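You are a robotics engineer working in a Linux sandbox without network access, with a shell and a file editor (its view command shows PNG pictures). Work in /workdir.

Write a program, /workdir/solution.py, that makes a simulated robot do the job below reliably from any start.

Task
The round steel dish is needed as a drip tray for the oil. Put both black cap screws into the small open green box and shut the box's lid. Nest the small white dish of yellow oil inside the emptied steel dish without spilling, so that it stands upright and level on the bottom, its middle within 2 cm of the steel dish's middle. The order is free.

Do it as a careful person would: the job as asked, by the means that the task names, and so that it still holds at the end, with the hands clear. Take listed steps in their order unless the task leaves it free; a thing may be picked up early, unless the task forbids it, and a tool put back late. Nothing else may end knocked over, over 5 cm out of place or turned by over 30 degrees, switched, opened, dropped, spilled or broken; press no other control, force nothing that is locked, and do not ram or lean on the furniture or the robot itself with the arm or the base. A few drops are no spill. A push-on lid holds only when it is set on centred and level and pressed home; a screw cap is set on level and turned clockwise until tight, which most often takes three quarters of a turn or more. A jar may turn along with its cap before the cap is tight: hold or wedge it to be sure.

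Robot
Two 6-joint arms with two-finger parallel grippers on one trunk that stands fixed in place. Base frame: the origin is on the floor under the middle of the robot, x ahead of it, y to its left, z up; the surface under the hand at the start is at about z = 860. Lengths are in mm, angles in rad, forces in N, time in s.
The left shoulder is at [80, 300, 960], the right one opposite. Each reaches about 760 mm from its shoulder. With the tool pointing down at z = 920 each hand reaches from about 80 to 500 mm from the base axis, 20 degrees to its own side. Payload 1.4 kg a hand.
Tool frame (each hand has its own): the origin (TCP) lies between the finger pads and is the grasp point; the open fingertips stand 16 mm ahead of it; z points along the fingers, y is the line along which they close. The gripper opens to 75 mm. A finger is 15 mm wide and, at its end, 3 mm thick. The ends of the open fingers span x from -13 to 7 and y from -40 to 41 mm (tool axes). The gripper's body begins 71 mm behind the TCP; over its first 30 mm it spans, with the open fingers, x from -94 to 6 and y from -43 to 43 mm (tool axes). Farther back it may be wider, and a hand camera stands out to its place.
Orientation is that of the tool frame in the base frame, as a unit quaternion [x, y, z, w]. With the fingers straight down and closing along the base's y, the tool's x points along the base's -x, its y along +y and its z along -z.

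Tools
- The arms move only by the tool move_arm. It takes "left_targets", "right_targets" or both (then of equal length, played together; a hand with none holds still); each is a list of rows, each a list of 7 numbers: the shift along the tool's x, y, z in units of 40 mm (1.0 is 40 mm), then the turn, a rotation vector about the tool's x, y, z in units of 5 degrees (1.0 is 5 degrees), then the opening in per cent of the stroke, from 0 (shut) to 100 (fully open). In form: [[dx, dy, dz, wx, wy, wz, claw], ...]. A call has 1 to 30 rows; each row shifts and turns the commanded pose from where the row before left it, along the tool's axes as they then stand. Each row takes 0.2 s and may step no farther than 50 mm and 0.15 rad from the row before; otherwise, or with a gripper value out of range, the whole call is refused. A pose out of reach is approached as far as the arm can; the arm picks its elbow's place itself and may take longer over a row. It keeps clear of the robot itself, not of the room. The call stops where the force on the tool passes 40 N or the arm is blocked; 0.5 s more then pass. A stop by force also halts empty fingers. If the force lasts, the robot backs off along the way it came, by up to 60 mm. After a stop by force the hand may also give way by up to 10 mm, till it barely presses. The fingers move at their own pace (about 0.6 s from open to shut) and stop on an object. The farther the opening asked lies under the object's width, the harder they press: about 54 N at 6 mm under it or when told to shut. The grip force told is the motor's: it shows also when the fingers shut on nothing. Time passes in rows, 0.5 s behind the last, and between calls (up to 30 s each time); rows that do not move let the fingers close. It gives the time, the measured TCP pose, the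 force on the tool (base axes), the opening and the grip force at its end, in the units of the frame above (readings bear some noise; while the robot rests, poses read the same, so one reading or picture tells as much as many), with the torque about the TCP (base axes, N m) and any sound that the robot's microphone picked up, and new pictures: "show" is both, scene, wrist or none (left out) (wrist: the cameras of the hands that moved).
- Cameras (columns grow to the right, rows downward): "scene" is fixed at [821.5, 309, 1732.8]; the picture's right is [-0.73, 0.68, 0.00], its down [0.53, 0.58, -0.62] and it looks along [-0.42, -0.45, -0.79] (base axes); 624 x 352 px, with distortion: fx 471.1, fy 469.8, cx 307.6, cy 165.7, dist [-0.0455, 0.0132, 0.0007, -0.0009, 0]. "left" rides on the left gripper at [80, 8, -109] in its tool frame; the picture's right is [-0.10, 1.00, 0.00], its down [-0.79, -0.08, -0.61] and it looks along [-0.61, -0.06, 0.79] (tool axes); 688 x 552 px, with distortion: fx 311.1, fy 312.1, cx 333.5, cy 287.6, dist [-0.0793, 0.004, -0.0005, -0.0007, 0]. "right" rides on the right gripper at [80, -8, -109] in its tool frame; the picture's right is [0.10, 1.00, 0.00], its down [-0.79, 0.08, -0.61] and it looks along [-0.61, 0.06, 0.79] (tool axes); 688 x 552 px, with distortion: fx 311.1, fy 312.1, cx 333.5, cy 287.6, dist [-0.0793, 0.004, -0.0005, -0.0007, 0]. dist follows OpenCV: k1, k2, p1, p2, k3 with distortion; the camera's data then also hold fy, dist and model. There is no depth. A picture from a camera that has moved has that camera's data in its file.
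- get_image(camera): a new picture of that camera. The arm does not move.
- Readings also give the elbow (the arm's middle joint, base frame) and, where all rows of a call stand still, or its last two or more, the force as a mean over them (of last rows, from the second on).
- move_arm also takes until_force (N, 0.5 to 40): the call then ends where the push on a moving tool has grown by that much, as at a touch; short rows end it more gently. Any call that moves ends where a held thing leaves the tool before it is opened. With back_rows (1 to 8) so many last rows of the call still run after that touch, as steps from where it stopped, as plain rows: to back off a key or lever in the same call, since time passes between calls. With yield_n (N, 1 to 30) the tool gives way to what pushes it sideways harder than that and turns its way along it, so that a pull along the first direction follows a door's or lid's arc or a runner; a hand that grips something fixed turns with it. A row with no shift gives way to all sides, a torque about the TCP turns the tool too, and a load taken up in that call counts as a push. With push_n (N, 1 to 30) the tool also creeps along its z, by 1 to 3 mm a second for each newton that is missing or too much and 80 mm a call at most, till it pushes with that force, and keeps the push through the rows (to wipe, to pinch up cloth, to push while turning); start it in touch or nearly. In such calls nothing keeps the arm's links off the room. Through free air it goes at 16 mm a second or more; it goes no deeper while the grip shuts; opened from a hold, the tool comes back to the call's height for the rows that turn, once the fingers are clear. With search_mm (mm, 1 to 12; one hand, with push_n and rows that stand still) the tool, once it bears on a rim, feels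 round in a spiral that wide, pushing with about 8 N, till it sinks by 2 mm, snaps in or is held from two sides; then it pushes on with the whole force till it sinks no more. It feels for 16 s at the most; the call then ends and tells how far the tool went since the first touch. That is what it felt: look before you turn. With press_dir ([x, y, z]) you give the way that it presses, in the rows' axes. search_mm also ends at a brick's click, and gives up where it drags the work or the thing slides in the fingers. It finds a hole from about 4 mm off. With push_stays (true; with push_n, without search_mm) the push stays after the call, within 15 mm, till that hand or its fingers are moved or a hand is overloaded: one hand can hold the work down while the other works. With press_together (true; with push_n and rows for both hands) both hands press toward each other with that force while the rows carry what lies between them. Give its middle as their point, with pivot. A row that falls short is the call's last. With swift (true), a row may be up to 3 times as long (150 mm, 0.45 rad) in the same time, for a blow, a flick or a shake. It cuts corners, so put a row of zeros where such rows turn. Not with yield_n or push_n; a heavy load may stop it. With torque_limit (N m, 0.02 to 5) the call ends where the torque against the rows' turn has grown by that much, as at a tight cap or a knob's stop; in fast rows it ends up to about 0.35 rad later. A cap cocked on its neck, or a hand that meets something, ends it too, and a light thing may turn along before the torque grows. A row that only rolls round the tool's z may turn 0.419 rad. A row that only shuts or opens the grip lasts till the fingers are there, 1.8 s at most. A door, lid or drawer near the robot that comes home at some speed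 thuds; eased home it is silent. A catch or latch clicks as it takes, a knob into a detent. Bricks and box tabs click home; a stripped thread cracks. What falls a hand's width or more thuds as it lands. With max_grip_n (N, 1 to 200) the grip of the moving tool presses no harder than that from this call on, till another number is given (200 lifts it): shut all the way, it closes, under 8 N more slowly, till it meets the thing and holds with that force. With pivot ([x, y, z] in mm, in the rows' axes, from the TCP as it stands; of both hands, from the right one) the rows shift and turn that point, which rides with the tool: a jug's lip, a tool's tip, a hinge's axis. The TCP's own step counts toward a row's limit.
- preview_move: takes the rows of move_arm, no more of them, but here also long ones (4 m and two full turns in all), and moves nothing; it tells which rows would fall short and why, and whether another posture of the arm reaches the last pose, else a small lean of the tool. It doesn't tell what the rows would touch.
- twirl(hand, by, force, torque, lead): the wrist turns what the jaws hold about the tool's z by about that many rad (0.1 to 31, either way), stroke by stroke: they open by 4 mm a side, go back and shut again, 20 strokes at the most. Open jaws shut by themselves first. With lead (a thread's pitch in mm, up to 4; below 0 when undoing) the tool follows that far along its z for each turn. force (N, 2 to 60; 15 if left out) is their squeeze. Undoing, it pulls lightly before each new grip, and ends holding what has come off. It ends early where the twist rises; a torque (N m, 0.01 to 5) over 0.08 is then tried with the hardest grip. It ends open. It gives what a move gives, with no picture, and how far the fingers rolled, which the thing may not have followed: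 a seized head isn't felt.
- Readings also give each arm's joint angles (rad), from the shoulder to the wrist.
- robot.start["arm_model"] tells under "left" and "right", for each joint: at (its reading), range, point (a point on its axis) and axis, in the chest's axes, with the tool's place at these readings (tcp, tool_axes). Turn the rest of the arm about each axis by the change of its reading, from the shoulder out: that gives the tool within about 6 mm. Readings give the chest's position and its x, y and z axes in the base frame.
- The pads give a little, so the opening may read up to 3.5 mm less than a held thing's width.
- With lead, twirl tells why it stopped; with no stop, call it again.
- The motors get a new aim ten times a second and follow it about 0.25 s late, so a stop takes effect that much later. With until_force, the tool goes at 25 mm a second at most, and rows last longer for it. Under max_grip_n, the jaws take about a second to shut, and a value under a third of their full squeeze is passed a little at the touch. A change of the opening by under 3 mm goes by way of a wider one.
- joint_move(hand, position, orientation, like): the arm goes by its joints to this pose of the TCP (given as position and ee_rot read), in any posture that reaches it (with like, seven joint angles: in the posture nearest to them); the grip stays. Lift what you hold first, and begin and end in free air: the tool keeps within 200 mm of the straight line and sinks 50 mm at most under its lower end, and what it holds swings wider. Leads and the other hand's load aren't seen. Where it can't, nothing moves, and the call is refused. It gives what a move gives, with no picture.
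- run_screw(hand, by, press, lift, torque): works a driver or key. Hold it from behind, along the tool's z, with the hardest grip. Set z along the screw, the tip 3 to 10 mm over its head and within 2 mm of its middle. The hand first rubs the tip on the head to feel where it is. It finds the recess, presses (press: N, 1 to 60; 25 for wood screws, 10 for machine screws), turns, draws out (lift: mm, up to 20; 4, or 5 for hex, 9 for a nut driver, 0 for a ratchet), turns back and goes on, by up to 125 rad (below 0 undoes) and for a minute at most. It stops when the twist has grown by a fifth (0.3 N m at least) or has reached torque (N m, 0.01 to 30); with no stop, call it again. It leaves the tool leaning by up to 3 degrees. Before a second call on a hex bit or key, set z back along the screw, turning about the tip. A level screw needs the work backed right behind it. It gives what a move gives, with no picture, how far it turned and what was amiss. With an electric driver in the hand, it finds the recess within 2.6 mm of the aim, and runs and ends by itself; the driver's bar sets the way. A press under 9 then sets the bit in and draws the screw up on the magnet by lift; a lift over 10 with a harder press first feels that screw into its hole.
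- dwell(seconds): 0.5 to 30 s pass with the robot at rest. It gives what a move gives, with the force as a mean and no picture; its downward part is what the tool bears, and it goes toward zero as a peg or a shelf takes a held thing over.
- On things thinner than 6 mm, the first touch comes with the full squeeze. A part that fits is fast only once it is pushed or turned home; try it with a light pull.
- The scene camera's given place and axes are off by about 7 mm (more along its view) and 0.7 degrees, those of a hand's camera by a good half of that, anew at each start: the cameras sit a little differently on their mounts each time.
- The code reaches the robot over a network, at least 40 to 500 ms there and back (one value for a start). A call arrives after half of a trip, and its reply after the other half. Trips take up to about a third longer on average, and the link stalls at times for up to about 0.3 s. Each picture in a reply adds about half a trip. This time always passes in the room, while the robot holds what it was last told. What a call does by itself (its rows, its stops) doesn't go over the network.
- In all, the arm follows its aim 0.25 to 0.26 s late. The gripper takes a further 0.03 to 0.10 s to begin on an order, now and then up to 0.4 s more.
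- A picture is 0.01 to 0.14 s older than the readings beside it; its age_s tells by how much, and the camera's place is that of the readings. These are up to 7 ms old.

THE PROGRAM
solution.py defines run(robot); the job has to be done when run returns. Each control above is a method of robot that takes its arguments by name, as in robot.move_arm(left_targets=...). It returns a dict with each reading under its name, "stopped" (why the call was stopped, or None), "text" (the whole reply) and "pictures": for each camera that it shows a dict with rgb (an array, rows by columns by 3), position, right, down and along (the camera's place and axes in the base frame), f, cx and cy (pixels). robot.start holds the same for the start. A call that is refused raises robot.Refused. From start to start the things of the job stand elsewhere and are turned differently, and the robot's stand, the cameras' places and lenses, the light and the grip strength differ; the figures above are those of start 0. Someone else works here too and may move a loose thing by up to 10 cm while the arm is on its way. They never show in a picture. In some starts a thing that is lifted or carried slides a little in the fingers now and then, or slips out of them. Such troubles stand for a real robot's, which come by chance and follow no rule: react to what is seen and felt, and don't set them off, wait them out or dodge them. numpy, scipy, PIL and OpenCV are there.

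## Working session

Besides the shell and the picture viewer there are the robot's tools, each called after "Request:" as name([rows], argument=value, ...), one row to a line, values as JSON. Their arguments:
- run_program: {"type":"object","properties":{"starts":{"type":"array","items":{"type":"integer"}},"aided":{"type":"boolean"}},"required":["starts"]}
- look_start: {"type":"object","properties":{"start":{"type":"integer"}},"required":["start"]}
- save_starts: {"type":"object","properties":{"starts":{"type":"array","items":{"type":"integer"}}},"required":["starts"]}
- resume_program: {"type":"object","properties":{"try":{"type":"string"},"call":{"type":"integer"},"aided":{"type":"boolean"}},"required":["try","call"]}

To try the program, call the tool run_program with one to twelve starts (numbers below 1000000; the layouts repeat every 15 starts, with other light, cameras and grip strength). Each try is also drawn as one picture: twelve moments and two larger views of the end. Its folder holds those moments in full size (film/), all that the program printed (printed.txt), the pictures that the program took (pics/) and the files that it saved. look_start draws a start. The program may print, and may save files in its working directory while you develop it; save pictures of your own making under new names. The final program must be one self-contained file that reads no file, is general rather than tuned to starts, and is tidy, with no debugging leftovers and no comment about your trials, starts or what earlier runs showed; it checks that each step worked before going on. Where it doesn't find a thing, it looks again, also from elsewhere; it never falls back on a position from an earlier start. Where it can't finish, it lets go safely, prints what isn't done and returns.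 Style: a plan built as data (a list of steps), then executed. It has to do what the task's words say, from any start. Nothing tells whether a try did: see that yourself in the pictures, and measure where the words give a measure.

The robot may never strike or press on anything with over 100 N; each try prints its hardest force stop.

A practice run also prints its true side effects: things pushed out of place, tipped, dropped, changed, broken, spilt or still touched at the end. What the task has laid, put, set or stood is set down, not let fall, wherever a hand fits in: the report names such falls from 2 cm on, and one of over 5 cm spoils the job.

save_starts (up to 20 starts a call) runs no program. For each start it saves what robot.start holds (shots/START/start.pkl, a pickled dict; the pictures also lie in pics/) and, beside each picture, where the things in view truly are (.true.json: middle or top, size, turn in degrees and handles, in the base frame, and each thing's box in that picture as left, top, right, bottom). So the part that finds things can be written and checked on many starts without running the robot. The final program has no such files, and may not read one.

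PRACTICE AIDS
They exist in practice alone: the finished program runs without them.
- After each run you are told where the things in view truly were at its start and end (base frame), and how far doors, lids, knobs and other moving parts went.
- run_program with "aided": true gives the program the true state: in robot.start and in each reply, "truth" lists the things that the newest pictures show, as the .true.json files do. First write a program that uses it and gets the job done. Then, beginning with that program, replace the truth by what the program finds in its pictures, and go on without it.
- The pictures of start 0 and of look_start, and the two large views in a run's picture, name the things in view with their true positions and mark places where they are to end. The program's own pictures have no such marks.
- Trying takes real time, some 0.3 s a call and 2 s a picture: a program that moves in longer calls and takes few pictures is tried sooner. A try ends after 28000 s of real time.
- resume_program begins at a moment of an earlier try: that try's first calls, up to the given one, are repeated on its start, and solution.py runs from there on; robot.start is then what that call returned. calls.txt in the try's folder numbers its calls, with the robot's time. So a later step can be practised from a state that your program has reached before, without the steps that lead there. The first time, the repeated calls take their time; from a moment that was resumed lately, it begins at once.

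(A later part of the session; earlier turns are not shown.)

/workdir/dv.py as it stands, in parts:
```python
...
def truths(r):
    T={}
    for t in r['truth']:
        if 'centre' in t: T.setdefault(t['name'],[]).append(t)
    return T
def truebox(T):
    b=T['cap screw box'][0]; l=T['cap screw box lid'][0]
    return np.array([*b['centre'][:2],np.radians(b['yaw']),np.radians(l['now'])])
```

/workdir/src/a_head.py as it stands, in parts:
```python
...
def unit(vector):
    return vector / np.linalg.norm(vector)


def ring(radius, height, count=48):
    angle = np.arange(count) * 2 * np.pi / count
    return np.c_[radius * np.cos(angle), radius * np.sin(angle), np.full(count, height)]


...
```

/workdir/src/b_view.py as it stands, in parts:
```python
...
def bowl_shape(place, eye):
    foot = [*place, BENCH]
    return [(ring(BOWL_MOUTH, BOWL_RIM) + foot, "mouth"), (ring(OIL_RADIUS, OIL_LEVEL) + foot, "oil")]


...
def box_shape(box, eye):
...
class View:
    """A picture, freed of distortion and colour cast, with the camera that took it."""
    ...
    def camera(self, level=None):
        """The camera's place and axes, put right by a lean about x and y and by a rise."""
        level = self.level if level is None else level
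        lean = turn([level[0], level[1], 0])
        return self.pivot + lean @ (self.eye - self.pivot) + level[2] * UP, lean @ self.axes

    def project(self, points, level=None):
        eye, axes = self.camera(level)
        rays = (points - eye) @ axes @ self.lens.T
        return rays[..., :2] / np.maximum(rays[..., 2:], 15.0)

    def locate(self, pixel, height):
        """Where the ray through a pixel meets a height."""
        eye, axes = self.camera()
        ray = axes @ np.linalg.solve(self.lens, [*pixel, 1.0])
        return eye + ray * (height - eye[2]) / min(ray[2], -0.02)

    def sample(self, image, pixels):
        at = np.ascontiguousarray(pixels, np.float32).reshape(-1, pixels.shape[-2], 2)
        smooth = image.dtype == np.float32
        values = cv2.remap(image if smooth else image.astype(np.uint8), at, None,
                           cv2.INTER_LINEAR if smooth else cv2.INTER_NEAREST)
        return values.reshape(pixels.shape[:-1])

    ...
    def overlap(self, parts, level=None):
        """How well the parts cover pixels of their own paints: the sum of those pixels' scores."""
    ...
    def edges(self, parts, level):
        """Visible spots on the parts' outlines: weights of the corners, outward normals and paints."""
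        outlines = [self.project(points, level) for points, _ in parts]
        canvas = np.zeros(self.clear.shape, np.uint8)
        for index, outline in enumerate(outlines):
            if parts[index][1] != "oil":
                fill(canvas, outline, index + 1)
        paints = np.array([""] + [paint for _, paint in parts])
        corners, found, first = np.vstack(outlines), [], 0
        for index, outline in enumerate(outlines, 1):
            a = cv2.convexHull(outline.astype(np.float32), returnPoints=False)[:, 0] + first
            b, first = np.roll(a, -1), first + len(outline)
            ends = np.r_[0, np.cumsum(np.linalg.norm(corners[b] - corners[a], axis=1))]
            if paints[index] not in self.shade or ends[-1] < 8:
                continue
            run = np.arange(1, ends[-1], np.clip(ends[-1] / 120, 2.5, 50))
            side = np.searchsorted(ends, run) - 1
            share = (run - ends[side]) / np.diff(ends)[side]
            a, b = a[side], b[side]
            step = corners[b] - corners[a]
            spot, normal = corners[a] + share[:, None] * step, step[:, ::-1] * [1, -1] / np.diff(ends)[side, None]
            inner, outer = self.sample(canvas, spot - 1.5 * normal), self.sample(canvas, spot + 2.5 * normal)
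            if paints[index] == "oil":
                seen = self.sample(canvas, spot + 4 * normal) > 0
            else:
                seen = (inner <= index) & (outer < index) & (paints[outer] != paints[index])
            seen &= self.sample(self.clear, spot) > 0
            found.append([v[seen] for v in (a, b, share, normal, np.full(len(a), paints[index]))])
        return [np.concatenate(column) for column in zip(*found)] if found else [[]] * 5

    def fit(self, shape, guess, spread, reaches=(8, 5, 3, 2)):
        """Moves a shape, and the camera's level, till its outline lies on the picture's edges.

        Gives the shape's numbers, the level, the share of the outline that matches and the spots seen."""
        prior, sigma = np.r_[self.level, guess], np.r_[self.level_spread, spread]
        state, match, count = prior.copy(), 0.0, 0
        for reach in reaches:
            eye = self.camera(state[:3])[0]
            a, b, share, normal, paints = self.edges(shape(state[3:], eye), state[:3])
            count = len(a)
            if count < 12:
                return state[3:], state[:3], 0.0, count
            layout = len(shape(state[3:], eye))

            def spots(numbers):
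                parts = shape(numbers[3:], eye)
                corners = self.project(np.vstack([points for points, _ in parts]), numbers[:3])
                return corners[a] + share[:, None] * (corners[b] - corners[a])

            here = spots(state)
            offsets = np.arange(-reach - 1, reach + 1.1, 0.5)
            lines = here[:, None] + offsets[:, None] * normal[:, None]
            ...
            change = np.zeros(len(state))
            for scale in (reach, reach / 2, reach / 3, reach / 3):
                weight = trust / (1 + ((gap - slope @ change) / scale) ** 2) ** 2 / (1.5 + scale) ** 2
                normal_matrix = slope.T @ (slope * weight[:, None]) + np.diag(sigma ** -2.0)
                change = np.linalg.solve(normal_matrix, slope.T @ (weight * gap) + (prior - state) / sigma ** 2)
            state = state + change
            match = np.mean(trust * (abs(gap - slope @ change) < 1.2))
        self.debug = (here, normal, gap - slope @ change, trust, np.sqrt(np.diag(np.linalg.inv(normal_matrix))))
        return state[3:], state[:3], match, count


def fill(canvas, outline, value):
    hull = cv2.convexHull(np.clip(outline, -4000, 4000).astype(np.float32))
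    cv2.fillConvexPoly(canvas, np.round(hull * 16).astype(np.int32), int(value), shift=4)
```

View /workdir/pics/box.png

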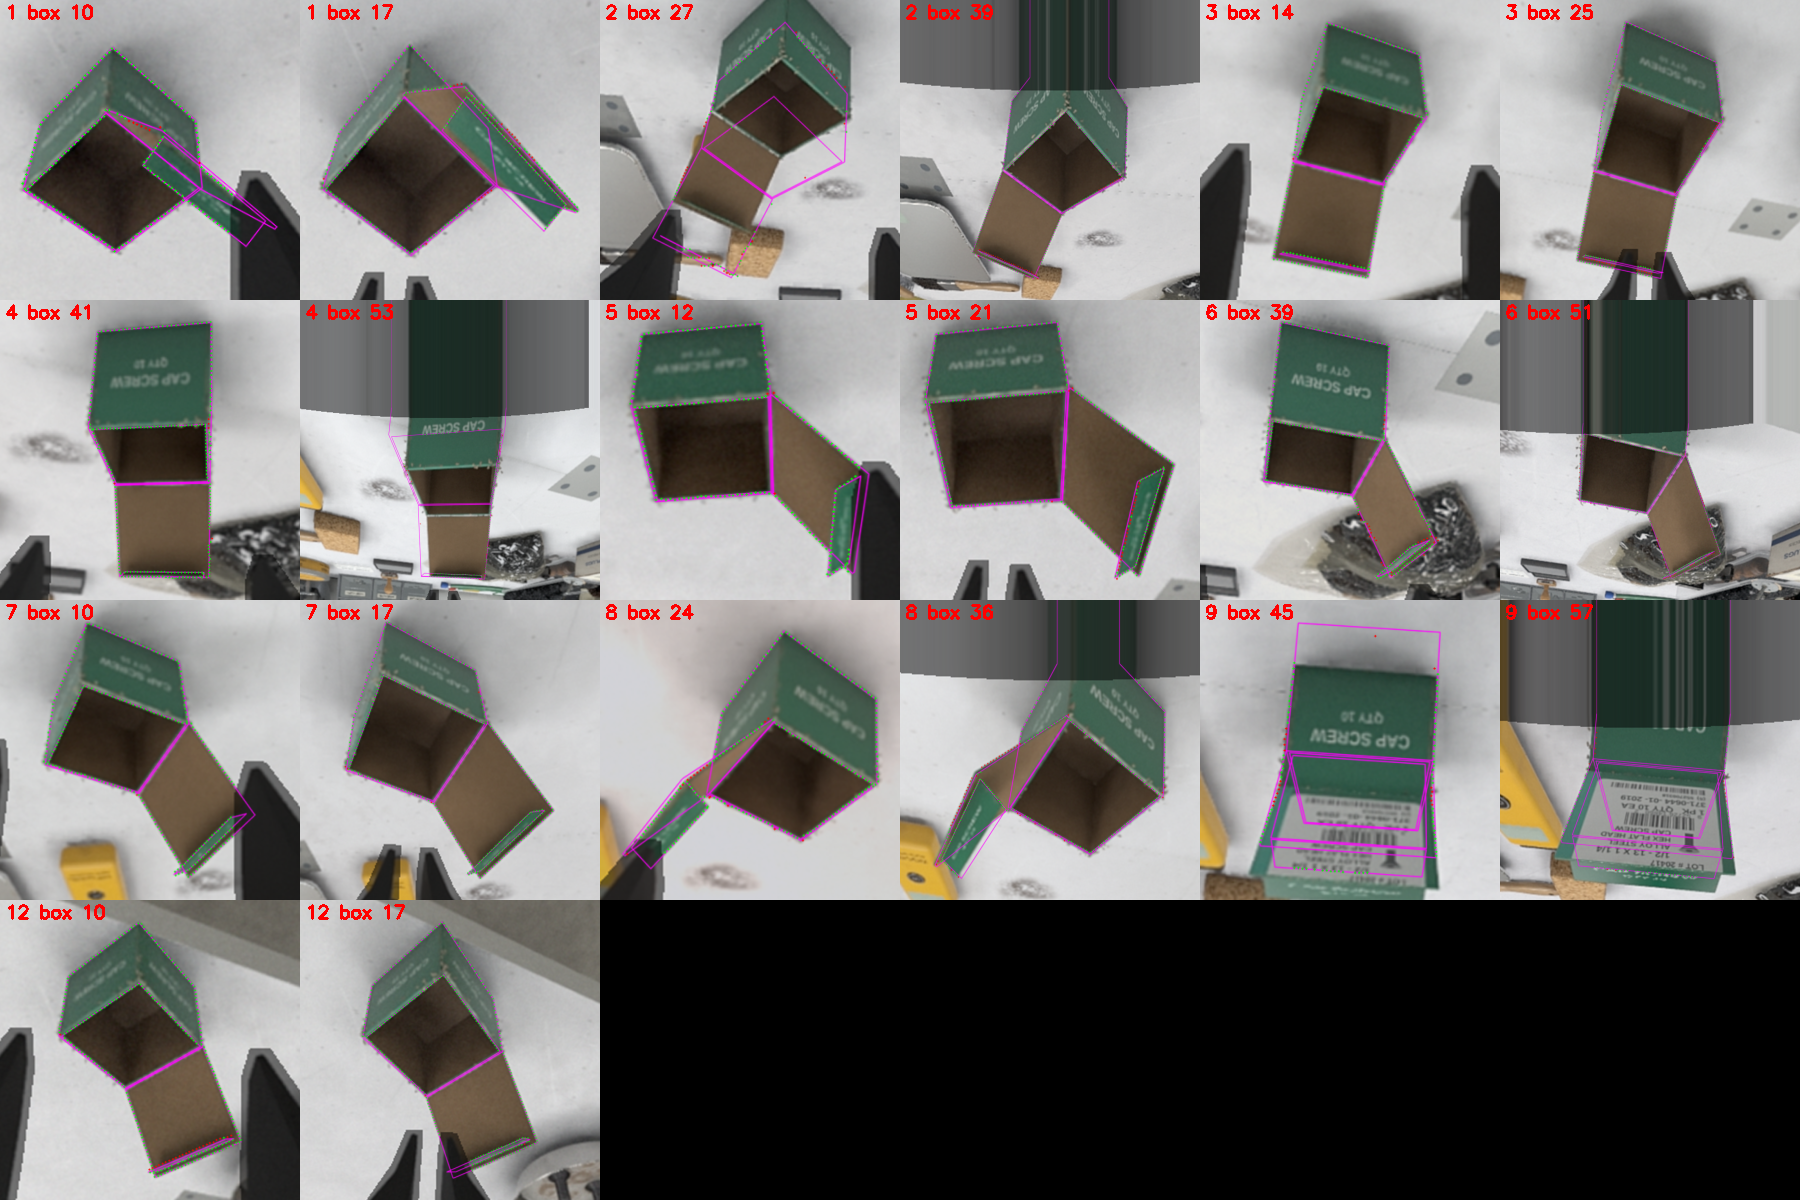

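```bash
cd /workdir; python3 - <<'E'
import re
s=open('src/b_view.py').read()
s=s.replace('''    foot = [*place, BENCH]
    return [(ring(BOWL_MOUTH, BOWL_RIM) + foot, "mouth"), (ring(OIL_RADIUS, OIL_LEVEL) + foot, "oil")]
''','''    """The bowl's mouth, and as much of the oil as shows through it."""
    foot = np.array([*place[:2], BENCH])
    oil = ring(OIL_RADIUS, OIL_LEVEL)
    through = oil + (eye - foot - oil) * (BOWL_RIM - OIL_LEVEL) / max(eye[2] - BENCH - OIL_LEVEL, 12)
    out = np.hypot(through[:, 0], through[:, 1])
    through[:, :2] *= BOWL_MOUTH / out[:, None]
    through[:, 2] = BOWL_RIM
    oil[out > BOWL_MOUTH] = through[out > BOWL_MOUTH]
    return [(ring(BOWL_MOUTH, BOWL_RIM) + foot, "mouth"), (oil + foot, "oil")]
''')
s=s.replace('''            if parts[index][1] != "oil":
                fill(canvas, outline, index + 1)
''','''            fill(canvas, outline, index + 1)
''')
s=s.replace('''            if paints[index] == "oil":
                seen = self.sample(canvas, spot + 4 * normal) > 0
            else:
                seen = (inner <= index) & (outer < index) & (paints[outer] != paints[index])
''','''            seen = (inner <= index) & (outer < index) & (paints[outer] != paints[index])
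''')
s=s.replace('''            layout = len(shape(state[3:], eye))
''','')
s=s.replace('''def fill(canvas''','''    def blobs(self, paint, height, least, most):
        """Places of the patches of a paint whose areas, in square mm, lie between two bounds."""
        mask = ((self.cover[paint] > 0) & self.clear).astype(np.uint8)
        _, _, stats, middles = cv2.connectedComponentsWithStats(mask)
        found = []
        for area, middle in zip(stats[1:, cv2.CC_STAT_AREA], middles[1:]):
            place = self.locate(middle, BENCH + height)
            size = area * (np.linalg.norm(place - self.eye) / self.lens[0, 0]) ** 2
            if least < size < most and area > 8 and in_workspace(place):
                found.append((size, place[:2]))
        return [place for _, place in sorted(found, key=lambda item: -item[0])]

    def climb(self, shape, guess, steps, rounds=3):
        """Shifts a shape, in ever smaller steps, till it covers its paints best.

        The first two numbers of a shape are its place; steps holds the first steps of the others."""
        state = np.r_[self.level, guess]
        ray = unit(np.array([*guess[:2], BENCH + 30]) - self.eye)
        side = unit(np.cross(ray, UP))
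        shifts = [8 * side, 8 * np.cross(ray, side), 12 * ray]
        if self.level_spread[2] < 5:
            shifts = [8 * side, 8 * np.cross(UP, side)]
        moves = [np.r_[0, 0, -shift[2], shift[:2], np.zeros(len(steps))] for shift in shifts]
        moves += [np.r_[np.zeros(5), row] for row in np.diag(steps) if row.any()]

        def score(numbers):
            if abs(numbers[2] - self.level[2]) > 3 * self.level_spread[2]:
                return -np.inf
            return self.overlap(shape(numbers[3:], self.camera(numbers[:3])[0]), numbers[:3])[0]

        best = score(state)
        for scale in 0.5 ** np.arange(rounds):
            for _ in range(8):
                before = best
                for move in moves:
                    for trial in (state + scale * move, state - scale * move):
                        value = score(trial)
                        if value > best:
                            best, state = value, trial
                            break
                if best == before:
                    break
        return best, state


def in_workspace(place):
    return (place[..., 0] > 250) & (np.hypot(place[..., 0] - 60, abs(place[..., 1]) - 300) < 790)


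def fill(canvas''').replace("return state[3:], state[:3], match, count\n\n\n","return state[3:], state[:3], match, count\n\n")
s=s.replace('''    def fit(self, shape, guess, spread, reaches=(8, 5, 3, 2)):''','''    def fit(self, shape, guess, spread, reaches=(8, 6, 4, 3, 2, 2), level=None):''')
s=s.replace('''state, match, count = prior.copy(), 0.0, 0''','''state, match, count = np.r_[self.level if level is None else level, guess], 0.0, 0''')
open('src/b_view.py','w').write(s)
E
cat > src/c_find.py <<'E'
# ---------------------------------------------------------------- finding the things
# Each finder gives the thing's numbers and sets the view's level by it, or gives None.

def best_fit(view, shape, starts, spread, judge, **options):
    """Fits the shape from each start, a level followed by its numbers, and keeps the best that passes."""
    results = []
    for start in starts:
        numbers, level, match, count = view.fit(shape, start[3:], spread, level=start[:3], **options)
        if np.all(abs(level - view.level) < 4 * view.level_spread):
            results.append((judge(numbers, level, match, count), numbers, level, match, view.__dict__.get('debug')))
    results = [result for result in results if result[0] > 0]
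    if not results:
        return None
    view.merit, numbers, view.level, view.match, view.debug = max(results, key=lambda result: result[0])
    return numbers


def find_steel(view, near=None):
    light = np.log(np.maximum(cv2.GaussianBlur(-view.shade["steel"], (0, 0), 0.8), 0) + 0.1)
    dy, dx = np.gradient(light)
    size = np.hypot(dx, dy) + 1e-6
    close = view.level_spread[2] >= 5
    kernel = np.ones((7, 7) if close else (3, 3), np.uint8)
    maps = np.array([cv2.dilate(np.minimum(size / 0.04, 1) * (dx * np.cos(a) + dy * np.sin(a) > 0.9 * size), kernel)
                     for a in np.arange(16) * np.pi / 8])
    maps = (maps - maps.mean(0)) * view.clear
    span = np.arange(-800, 801, 4.0)
    grid = np.stack(np.meshgrid(span + 600, span, [BENCH]), -1).reshape(-1, 3)
    grid = grid[in_workspace(grid)]
    if near is not None:
        grid = grid[np.linalg.norm(grid[:, :2] - near[:2], axis=1) < 140]
    side = unit(np.cross(view.axes[:, 2], UP))[:2]
    changes = [[*(lean * side), rise] for lean in (-0.05, 0, 0.05) for rise in (-8, 0, 8)] if close else [[0, 0, 0]]
    starts = []
    for level in view.level + np.array(changes):
        spots = view.project(grid[:, None] + ring(STEEL_RADIUS, STEEL_RIM, 32), level)
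        along = np.roll(spots, -1, 1) - np.roll(spots, 1, 1)
        sector = np.round(np.arctan2(along[..., 0], -along[..., 1]) * 8 / np.pi).astype(int) % 16
        column, row = np.moveaxis(np.clip(spots + 0.5, 0, np.array(light.shape[::-1]) - 1).astype(int), -1, 0)
        score = maps[sector, row, column].mean(1)
        for _ in range(1 if close else 4):
            place = grid[np.argmax(score)]
            starts.append((score.max(), np.r_[level, place[:2]]))
            score[np.linalg.norm(grid - place, axis=1) < 40] = -1
    starts = [start for _, start in sorted(starts, key=lambda item: -item[0])[:4]]

    def judge(place, level, match, count):
        floor = view.project(ring(45, STEEL_FLOOR, 24) + [*place, BENCH], level)
        bright = np.percentile(view.sample(-view.shade["steel"], floor), 75) > 0.35
        return match * count * (match > 0.6 and count > 35 and bright)

    return best_fit(view, steel_shape, starts, [30, 30], judge, reaches=(8, 6, 4, 3, 2, 2) if close else (3, 2, 2))


def find_bowl(view, near=None):
    seeds = [seed for seed in view.blobs("oil", OIL_LEVEL, 150, 9000)
             if near is None or np.linalg.norm(seed - near[:2]) < 170]
    starts = [view.climb(bowl_shape, seed, [])[1] for seed in seeds[:4]]

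    def judge(place, level, match, count):
        paint, area = view.overlap(bowl_shape(place, view.camera(level)[0]), level)
        return (match + paint / max(area, 1)) * (match > 0.45 and count > 25 and paint > -0.4 * area)

    return best_fit(view, bowl_shape, starts, [30, 30], judge, reaches=(6, 4, 3, 2, 2))


def find_box(view, near=None, angles=(2.1,)):
    """The box's place, its turn and its lid's angle; the lid is sought near each of the angles."""
    seeds = []
    for seed in view.blobs("green", BOX_HEIGHT / 2, 250, 14000):
        if (near is None or np.linalg.norm(seed - near[:2]) < 190) and all(np.linalg.norm(seed - s) > 70 for s in seeds):
            seeds.append(seed)

    def judge(box, level, match, count):
        paint, area = view.overlap(box_shape(box, view.camera(level)[0]), level)
        return match * paint * (match > 0.5 and count > 25 and paint > 0.45 * area and -0.2 < box[3] < 2.8)

    def search(yaws):
        rough = [view.climb(box_shape, [*seed, yaw, angle], [0.2, 0], 2)
                 for seed in seeds[:3] for yaw in yaws for angle in angles]
        rough.sort(key=lambda item: -item[0])
        starts = []
        for _, state in rough[:4]:
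            view.level, level = state[:3], view.level
            starts.append(view.climb(box_shape, state[3:], [0.15, 0.3], 4)[1])
            view.level = level
        return best_fit(view, box_shape, starts, [30, 30, 0.3, 0.4], judge, reaches=(6, 4, 3, 2, 2))

    level = view.level
    box = search([near[2]]) if near is not None else None
    if box is None or view.match < 0.75:
        view.level = level
        box = search(np.arange(12) * np.pi / 6)
    return box

E
cat > t5.py <<'E'
from dv import *
import time
for i in range(20):
    s=pickle.load(open(f'shots/{i}/start.pkl','rb')); T=truths({'truth':json.load(open(f'shots/{i}/pics/000_scene.true.json'))['things']})
    out=[]
    for f,x0 in((find_steel,T['steel parts dish'][0]['centre'][:2]),(find_bowl,T['dish of linseed oil'][0]['centre'][:2]),(find_box,truebox(T))):
        v=View(s['pictures']['scene']); t=time.time(); x=f(v)
        if x is None: out.append('NONE'); continue
        e=x-x0; e[2:]=(np.degrees(e[2:])+180)%360-180
        out.append(f'{e.round(0)} {v.match:.2f} {time.time()-t:.1f}s')
    print(i,*out,sep=' | ')
E
python3 t5.py
```

```text
0 | NONE | [  3. -10.] 0.93 0.1s | [ 2. -9. -1. -5.] 1.00 0.3s
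1 | NONE | [ 1. 11.] 0.94 0.1s | [-6. 15. -2. -0.] 0.98 0.4s
2 | NONE | [ 7. 18.] 0.83 0.1s | NONE
3 | [-5. -7.] 0.86 0.5s | [-9. -1.] 0.79 0.1s | [ -3. -10.   0.   2.] 0.97 0.3s
4 | [ 24. -20.] 0.61 0.3s | [ 2. -0.] 0.68 0.1s | [ 3. -3. -1.  1.] 0.94 0.2s
5 | NONE | [ 8. -5.] 0.66 0.1s | [ 6. -4. -1.  1.] 1.00 0.3s
6 | NONE | [25. -6.] 0.90 0.1s | [15. -3. -1.  1.] 0.98 0.4s
7 | NONE | [-6. -9.] 0.65 0.1s | [ 0. -1.  1. -1.] 1.00 0.6s
8 | NONE | [-9. -9.] 0.76 0.1s | [-4. -0.  2. 27.] 0.95 0.3s
9 | NONE | [ -9. -18.] 0.53 0.1s | [-11. -14.  -1.   1.] 0.97 0.3s
10 | [-12.  -9.] 0.70 0.3s | [-12.  -3.] 0.94 0.1s | [-11. -14.   0.   3.] 0.97 0.5s
11 | NONE | [ -0. -11.] 0.96 0.1s | [ -6. -16.  -1.   3.] 1.00 0.6s
12 | NONE | [-5.  4.] 0.95 0.1s | [-6. -0.  1.  1.] 1.00 0.3s
13 | NONE | [ 6. 16.] 0.97 0.1s | [ 4. 11. -1.  1.] 0.96 0.3s
14 | NONE | [-6.  3.] 0.66 0.1s | [-5.  8.  1. -3.] 1.00 0.6s
15 | NONE | [ 9. -8.] 0.85 0.1s | [ 3. -9.  2. 23.] 0.90 0.3s
16 | NONE | [-4. -2.] 0.94 0.1s | [-5.  0. -1. -0.] 0.99 0.4s
17 | NONE | [-14.   8.] 0.99 0.1s | [-8.  5.  0.  2.] 0.99 0.3s
18 | NONE | [-20.  16.] 0.92 0.1s | [-11.   0.   0.   3.] 0.98 0.2s
19 | NONE | [7. 5.] 0.90 0.1s | [ 7.  3. -0. -1.] 1.00 0.6s
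```

```bash
cd /workdir; ls; cat src/a_head.py; cat src/b_view.py
```

```text
__pycache__
devlib.py
dv.py
fits.pkl
kin.py
pics
runs
sheet.py
shots
solution.py
src
start0
t1.py
t2.py
t3.py
t4.py
t5.py
import cv2
import numpy as np
from scipy.spatial.transform import Rotation

# Shapes, in mm. Heights are over the bench.
BENCH = 860.0
UP = np.array([0.0, 0.0, 1.0])
STEEL_RADIUS, STEEL_RIM, STEEL_FLOOR = 75.0, 41.0, 14.0
BOWL_MOUTH, BOWL_RIM, OIL_RADIUS, OIL_LEVEL = 40.5, 30.0, 38.0, 21.0
SCREW_HEAD, SCREW_SHANK, SCREW_LENGTH = 12.0, 6.0, 32.0
BOX_HALF, BOX_DEPTH, BOX_HEIGHT, BOX_WALL = 28.0, 28.0, 54.0, 1.0
LID_LENGTH, FLAP_AT, FLAP_DEPTH, FLAP_HALF = 56.0, 53.0, 11.0, 25.0
# Cross-sections of a finger: tool z, least and greatest tool x, thickness.
FINGER = np.array([[16.0, -6.0, 6.0, 2.8], [-10.0, -26.0, 6.8, 6.8], [-62.0, -54.0, 8.0, 22.5]])


def turn(vector):
    return Rotation.from_rotvec(vector).as_matrix()


def heading(angle):
    return np.array([np.cos(angle), np.sin(angle), 0.0])


def unit(vector):
    return vector / np.linalg.norm(vector)


def ring(radius, height, count=48):
    angle = np.arange(count) * 2 * np.pi / count
    return np.c_[radius * np.cos(angle), radius * np.sin(angle), np.full(count, height)]


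def block(xs, ys, zs):
    return np.array([[x, y, z] for x in xs for y in ys for z in zs], float)

# ---------------------------------------------------------------- shapes
# A shape is a list of convex parts, (corner points, paint), from the back to the front.

def finger_parts(width):
    parts = []
    for side in (-1, 1):
        cuts = [block((x0, x1), (side * width / 2, side * (width / 2 + thick)), (z,))
                for z, x0, x1, thick in FINGER]
        parts += [np.vstack(pair) for pair in zip(cuts, cuts[1:])]
    return parts


def steel_shape(place, eye):
    return [(ring(STEEL_RADIUS, STEEL_RIM, 96) + [*place, BENCH], "steel")]


def bowl_shape(place, eye):
    """The bowl's mouth, and as much of the oil as shows through it."""
    foot = np.array([*place[:2], BENCH])
    oil = ring(OIL_RADIUS, OIL_LEVEL)
    through = oil + (eye - foot - oil) * (BOWL_RIM - OIL_LEVEL) / max(eye[2] - BENCH - OIL_LEVEL, 12)
    out = np.hypot(through[:, 0], through[:, 1])
    through[:, :2] *= BOWL_MOUTH / out[:, None]
    through[:, 2] = BOWL_RIM
    oil[out > BOWL_MOUTH] = through[out > BOWL_MOUTH]
    return [(ring(BOWL_MOUTH, BOWL_RIM) + foot, "mouth"), (oil + foot, "oil")]


def screw_parts(foot, axes):
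    head = np.vstack([ring(SCREW_HEAD, 0, 24), ring(SCREW_HEAD, 1, 24), ring(SCREW_SHANK, 7, 24)])
    shank = np.vstack([ring(SCREW_SHANK, 6, 24), ring(SCREW_SHANK, SCREW_LENGTH - 0.5, 24)])
    return [(points @ axes.T + foot, "black") for points in (head, shank)]


def box_frames(box):
    """Frames of the box (x along the hinge, y toward it) and of its lid (y from the hinge to the flap)."""
    x, y, yaw, angle = box
    foot, axes = np.array([x, y, BENCH]), turn(yaw * UP)
    return foot, axes, foot + axes @ [0, -BOX_DEPTH, BOX_HEIGHT + 0.5], axes @ turn([angle, 0, 0])


def box_shape(box, eye):
    foot, axes, hinge, lid_axes = box_frames(box)
    across, along = np.array([-BOX_HALF, BOX_HALF]), np.array([-BOX_DEPTH, BOX_DEPTH])
    inset = np.array([BOX_WALL, -BOX_WALL])
    body = [(block(across, along, (0, BOX_HEIGHT)) @ axes.T + foot, "green"),
            (block(across + inset, along + inset, (BOX_HEIGHT,)) @ axes.T + foot, "card")]
    lid, label, flap = (points @ lid_axes.T + hinge for points in (
        block(across, (0, LID_LENGTH), (-0.5, 0.5)),
        block(across + 3 * inset, (3, LID_LENGTH - 3), (0.5,)),
        block((-FLAP_HALF, FLAP_HALF), (FLAP_AT,), (0, -FLAP_DEPTH))))
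    if (eye - hinge) @ lid_axes[:, 2] < 0:
        return body + [(lid, "card"), (flap, "green")]
    top = [(lid, "green"), (label, "label")]
    return body + [(flap, "green")] + top if box[3] > 0.2 else body + top


# ---------------------------------------------------------------- pictures

class View:
    """A picture, freed of distortion and colour cast, with the camera that took it."""
    BORDER = 40

    def __init__(self, picture):
        rgb = picture["rgb"]
        lens = np.array([[picture["f"], 0, picture["cx"]],
                         [0, picture.get("fy", picture["f"]), picture["cy"]], [0, 0, 1.0]])
        self.lens = lens + [[0, 0, self.BORDER], [0, 0, self.BORDER], [0, 0, 0]]
        size = (rgb.shape[1] + 2 * self.BORDER, rgb.shape[0] + 2 * self.BORDER)
        maps = cv2.initUndistortRectifyMap(lens, np.array(picture.get("dist", np.zeros(5)), float),
                                           None, self.lens, size, cv2.CV_32FC1)
        self.clear = cv2.remap(np.ones(rgb.shape[:2], np.uint8), *maps, cv2.INTER_NEAREST) > 0
        pixels = rgb[::4, ::4].reshape(-1, 3).astype(float)
        light = pixels.sum(1)
        bright = pixels[(light >= np.percentile(light, 70)) & (light <= np.percentile(light, 92))]
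        self.rgb = cv2.remap(rgb.astype(np.float32), *maps, cv2.INTER_CUBIC, borderMode=cv2.BORDER_REPLICATE)
        self.rgb /= np.median(bright, 0).astype(np.float32)
        self.eye = np.array(picture["position"], float)
        self.axes = Rotation.from_matrix(np.array([picture[k] for k in ("right", "down", "along")]).T).as_matrix()
        self.pivot = self.eye
        self.level = np.zeros(3)
        self.level_spread = np.array([0.003, 0.003, 2.0])
        red, green, blue = cv2.split(cv2.GaussianBlur(self.rgb, (0, 0), 0.6))
        grey = (red + green + blue) / 3
        self.shade = {"steel": -grey, "black": -grey, "mouth": -blue, "oil": -blue,
                      "green": 3 * (green - red) - 0.5 * grey, "card": 2 * (red - green) - grey}
        red, green, blue = (np.log(np.maximum(c, 0) + 0.06) for c in cv2.split(cv2.GaussianBlur(self.rgb, (0, 0), 0.9)))
        self.cover = {
            "green": np.minimum((green - red - 0.10) / 0.06, (green - blue) / 0.04),
            "card": np.minimum.reduce([(red - green - 0.08) / 0.06, (red - blue - 0.14) / 0.08, (0.75 - grey) / 0.1]),
            "oil": np.minimum.reduce([(green - blue - 0.10) / 0.06, (0.06 + 0.15 * (green - blue) - (red - green)) / 0.04,
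                                      (red - green + 0.08) / 0.04]),
            "black": np.minimum((0.30 - grey) / 0.06, (0.22 - abs(red - blue)) / 0.06)}
        self.cover = {paint: np.clip(chance, -1, 1) for paint, chance in self.cover.items()}

    def camera(self, level=None):
        """The camera's place and axes, put right by a lean about x and y and by a rise."""
        level = self.level if level is None else level
        lean = turn([level[0], level[1], 0])
        return self.pivot + lean @ (self.eye - self.pivot) + level[2] * UP, lean @ self.axes

    def project(self, points, level=None):
        eye, axes = self.camera(level)
        rays = (points - eye) @ axes @ self.lens.T
        return rays[..., :2] / np.maximum(rays[..., 2:], 15.0)

    def locate(self, pixel, height):
        """Where the ray through a pixel meets a height."""
        eye, axes = self.camera()
        ray = axes @ np.linalg.solve(self.lens, [*pixel, 1.0])
        return eye + ray * (height - eye[2]) / min(ray[2], -0.02)

    def sample(self, image, pixels):
        at = np.ascontiguousarray(pixels, np.float32).reshape(-1, pixels.shape[-2], 2)
        smooth = image.dtype == np.float32
        values = cv2.remap(image if smooth else image.astype(np.uint8), at, None,
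                           cv2.INTER_LINEAR if smooth else cv2.INTER_NEAREST)
        return values.reshape(pixels.shape[:-1])

    def hide(self, parts, margin=4):
        mask = np.zeros(self.clear.shape, np.uint8)
        for points in parts:
            fill(mask, self.project(points), 1)
        self.clear &= cv2.dilate(mask, np.ones((2 * margin + 1,) * 2, np.uint8)) == 0

    def overlap(self, parts, level=None):
        """How well the parts cover pixels of their own paints: the sum of those pixels' scores."""
        outlines = [self.project(points, level) for points, _ in parts]
        corners = np.vstack(outlines)
        low = np.clip(corners.min(0), 0, np.array(self.clear.shape[::-1]) - 1).astype(int)
        high = np.clip(corners.max(0) + 2, low + 1, self.clear.shape[::-1]).astype(int)
        window = np.s_[low[1]:high[1], low[0]:high[0]]
        canvas = np.zeros(self.clear[window].shape, np.uint8)
        paints = list(self.cover)
        for outline, (_, paint) in zip(outlines, parts):
            fill(canvas, outline - low, paints.index(paint) + 1 if paint in paints else 0)
        canvas *= self.clear[window]
        chosen = [self.cover[paint][window][canvas == paints.index(paint) + 1]
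                  for paint in {paint for _, paint in parts if paint in paints}]
        return sum(c.sum() for c in chosen), sum(c.size for c in chosen)

    def edges(self, parts, level):
        """Visible spots on the parts' outlines: weights of the corners, outward normals and paints."""
        outlines = [self.project(points, level) for points, _ in parts]
        canvas = np.zeros(self.clear.shape, np.uint8)
        for index, outline in enumerate(outlines):
            fill(canvas, outline, index + 1)
        paints = np.array([""] + [paint for _, paint in parts])
        corners, found, first = np.vstack(outlines), [], 0
        for index, outline in enumerate(outlines, 1):
            a = cv2.convexHull(outline.astype(np.float32), returnPoints=False)[:, 0] + first
            b, first = np.roll(a, -1), first + len(outline)
            ends = np.r_[0, np.cumsum(np.linalg.norm(corners[b] - corners[a], axis=1))]
            if paints[index] not in self.shade or ends[-1] < 8:
                continue
            run = np.arange(1, ends[-1], np.clip(ends[-1] / 120, 2.5, 50))
            side = np.searchsorted(ends, run) - 1
            share = (run - ends[side]) / np.diff(ends)[side]
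            a, b = a[side], b[side]
            step = corners[b] - corners[a]
            spot, normal = corners[a] + share[:, None] * step, step[:, ::-1] * [1, -1] / np.diff(ends)[side, None]
            inner, outer = self.sample(canvas, spot - 1.5 * normal), self.sample(canvas, spot + 2.5 * normal)
            seen = (inner <= index) & (outer < index) & (paints[outer] != paints[index])
            seen &= self.sample(self.clear, spot) > 0
            found.append([v[seen] for v in (a, b, share, normal, np.full(len(a), paints[index]))])
        return [np.concatenate(column) for column in zip(*found)] if found else [[]] * 5

    def fit(self, shape, guess, spread, reaches=(8, 6, 4, 3, 2, 2), level=None):
        """Moves a shape, and the camera's level, till its outline lies on the picture's edges.

        Gives the shape's numbers, the level, the share of the outline that matches and the spots seen."""
        prior, sigma = np.r_[self.level, guess], np.r_[self.level_spread, spread]
        state, match, count = np.r_[self.level if level is None else level, guess], 0.0, 0
        for reach in reaches:
            eye = self.camera(state[:3])[0]
            a, b, share, normal, paints = self.edges(shape(state[3:], eye), state[:3])
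            count = len(a)
            if count < 12:
                return state[3:], state[:3], 0.0, count

            def spots(numbers):
                parts = shape(numbers[3:], eye)
                corners = self.project(np.vstack([points for points, _ in parts]), numbers[:3])
                return corners[a] + share[:, None] * (corners[b] - corners[a])

            here = spots(state)
            offsets = np.arange(-reach - 1, reach + 1.1, 0.5)
            lines = here[:, None] + offsets[:, None] * normal[:, None]
            profile = np.zeros(lines.shape[:2])
            for paint in set(paints):
                for slide in (-1, 0, 1):
                    beside = lines + slide * normal[:, None, ::-1] * [1, -1]
                    profile[paints == paint] += self.sample(self.shade[paint], beside[paints == paint]) / 3
            drop = (profile[:, :-2] - profile[:, 2:])
            peak = np.zeros_like(drop)
            peak[:, 1:-1] = drop[:, 1:-1] * (drop[:, 1:-1] >= np.maximum(drop[:, :-2], drop[:, 2:]))
            best = np.argmax(np.minimum(peak, 0.1 + 0.1 * peak) * np.exp(-0.7 * (offsets[1:-1] / reach) ** 2), 1)
            best, rows = np.clip(best, 1, drop.shape[1] - 2), np.arange(count)
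            before, top, after = (drop[rows, best + k] for k in (-1, 0, 1))
            gap = offsets[best + 1] + 0.25 * np.clip((after - before) / np.maximum(2 * top - before - after, 1e-6), -1, 1)
            trust = np.clip(peak[rows, best] / 0.03, 0, 1) ** 2
            steps = np.diag(np.minimum(sigma, 1.0) * 1e-3)
            slope = np.array([((spots(state + s) - here) * normal).sum(1) / s.sum() for s in steps]).T
            change = np.zeros(len(state))
            for scale in (reach, reach / 2, reach / 3, reach / 3):
                weight = trust / (1 + ((gap - slope @ change) / scale) ** 2) ** 2 / (1.5 + scale) ** 2
                normal_matrix = slope.T @ (slope * weight[:, None]) + np.diag(sigma ** -2.0)
                change = np.linalg.solve(normal_matrix, slope.T @ (weight * gap) + (prior - state) / sigma ** 2)
            state = state + change
            match = np.mean(trust * (abs(gap - slope @ change) < 1.2))
        self.debug = (here, normal, gap - slope @ change, trust, np.sqrt(np.diag(np.linalg.inv(normal_matrix))))
        return state[3:], state[:3], match, count

    def blobs(self, paint, height, least, most):
        """Places of the patches of a paint whose areas, in square mm, lie between two bounds."""
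        mask = ((self.cover[paint] > 0) & self.clear).astype(np.uint8)
        _, _, stats, middles = cv2.connectedComponentsWithStats(mask)
        found = []
        for area, middle in zip(stats[1:, cv2.CC_STAT_AREA], middles[1:]):
            place = self.locate(middle, BENCH + height)
            size = area * (np.linalg.norm(place - self.eye) / self.lens[0, 0]) ** 2
            if least < size < most and area > 8 and in_workspace(place):
                found.append((size, place[:2]))
        return [place for _, place in sorted(found, key=lambda item: -item[0])]

    def climb(self, shape, guess, steps, rounds=3):
        """Shifts a shape, in ever smaller steps, till it covers its paints best.

        The first two numbers of a shape are its place; steps holds the first steps of the others."""
        state = np.r_[self.level, guess]
        ray = unit(np.array([*guess[:2], BENCH + 30]) - self.eye)
        side = unit(np.cross(ray, UP))
        shifts = [8 * side, 8 * np.cross(ray, side), 12 * ray]
        if self.level_spread[2] < 5:
            shifts = [8 * side, 8 * np.cross(UP, side)]
        moves = [np.r_[0, 0, -shift[2], shift[:2], np.zeros(len(steps))] for shift in shifts]
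        moves += [np.r_[np.zeros(5), row] for row in np.diag(steps) if row.any()]

        def score(numbers):
            if abs(numbers[2] - self.level[2]) > 3 * self.level_spread[2]:
                return -np.inf
            return self.overlap(shape(numbers[3:], self.camera(numbers[:3])[0]), numbers[:3])[0]

        best = score(state)
        for scale in 0.5 ** np.arange(rounds):
            for _ in range(8):
                before = best
                for move in moves:
                    for trial in (state + scale * move, state - scale * move):
                        value = score(trial)
                        if value > best:
                            best, state = value, trial
                            break
                if best == before:
                    break
        return best, state


def in_workspace(place):
    return (place[..., 0] > 250) & (np.hypot(place[..., 0] - 60, abs(place[..., 1]) - 300) < 790)


def fill(canvas, outline, value):
    hull = cv2.convexHull(np.clip(outline, -4000, 4000).astype(np.float32))
    cv2.fillConvexPoly(canvas, np.round(hull * 16).astype(np.int32), int(value), shift=4)
```

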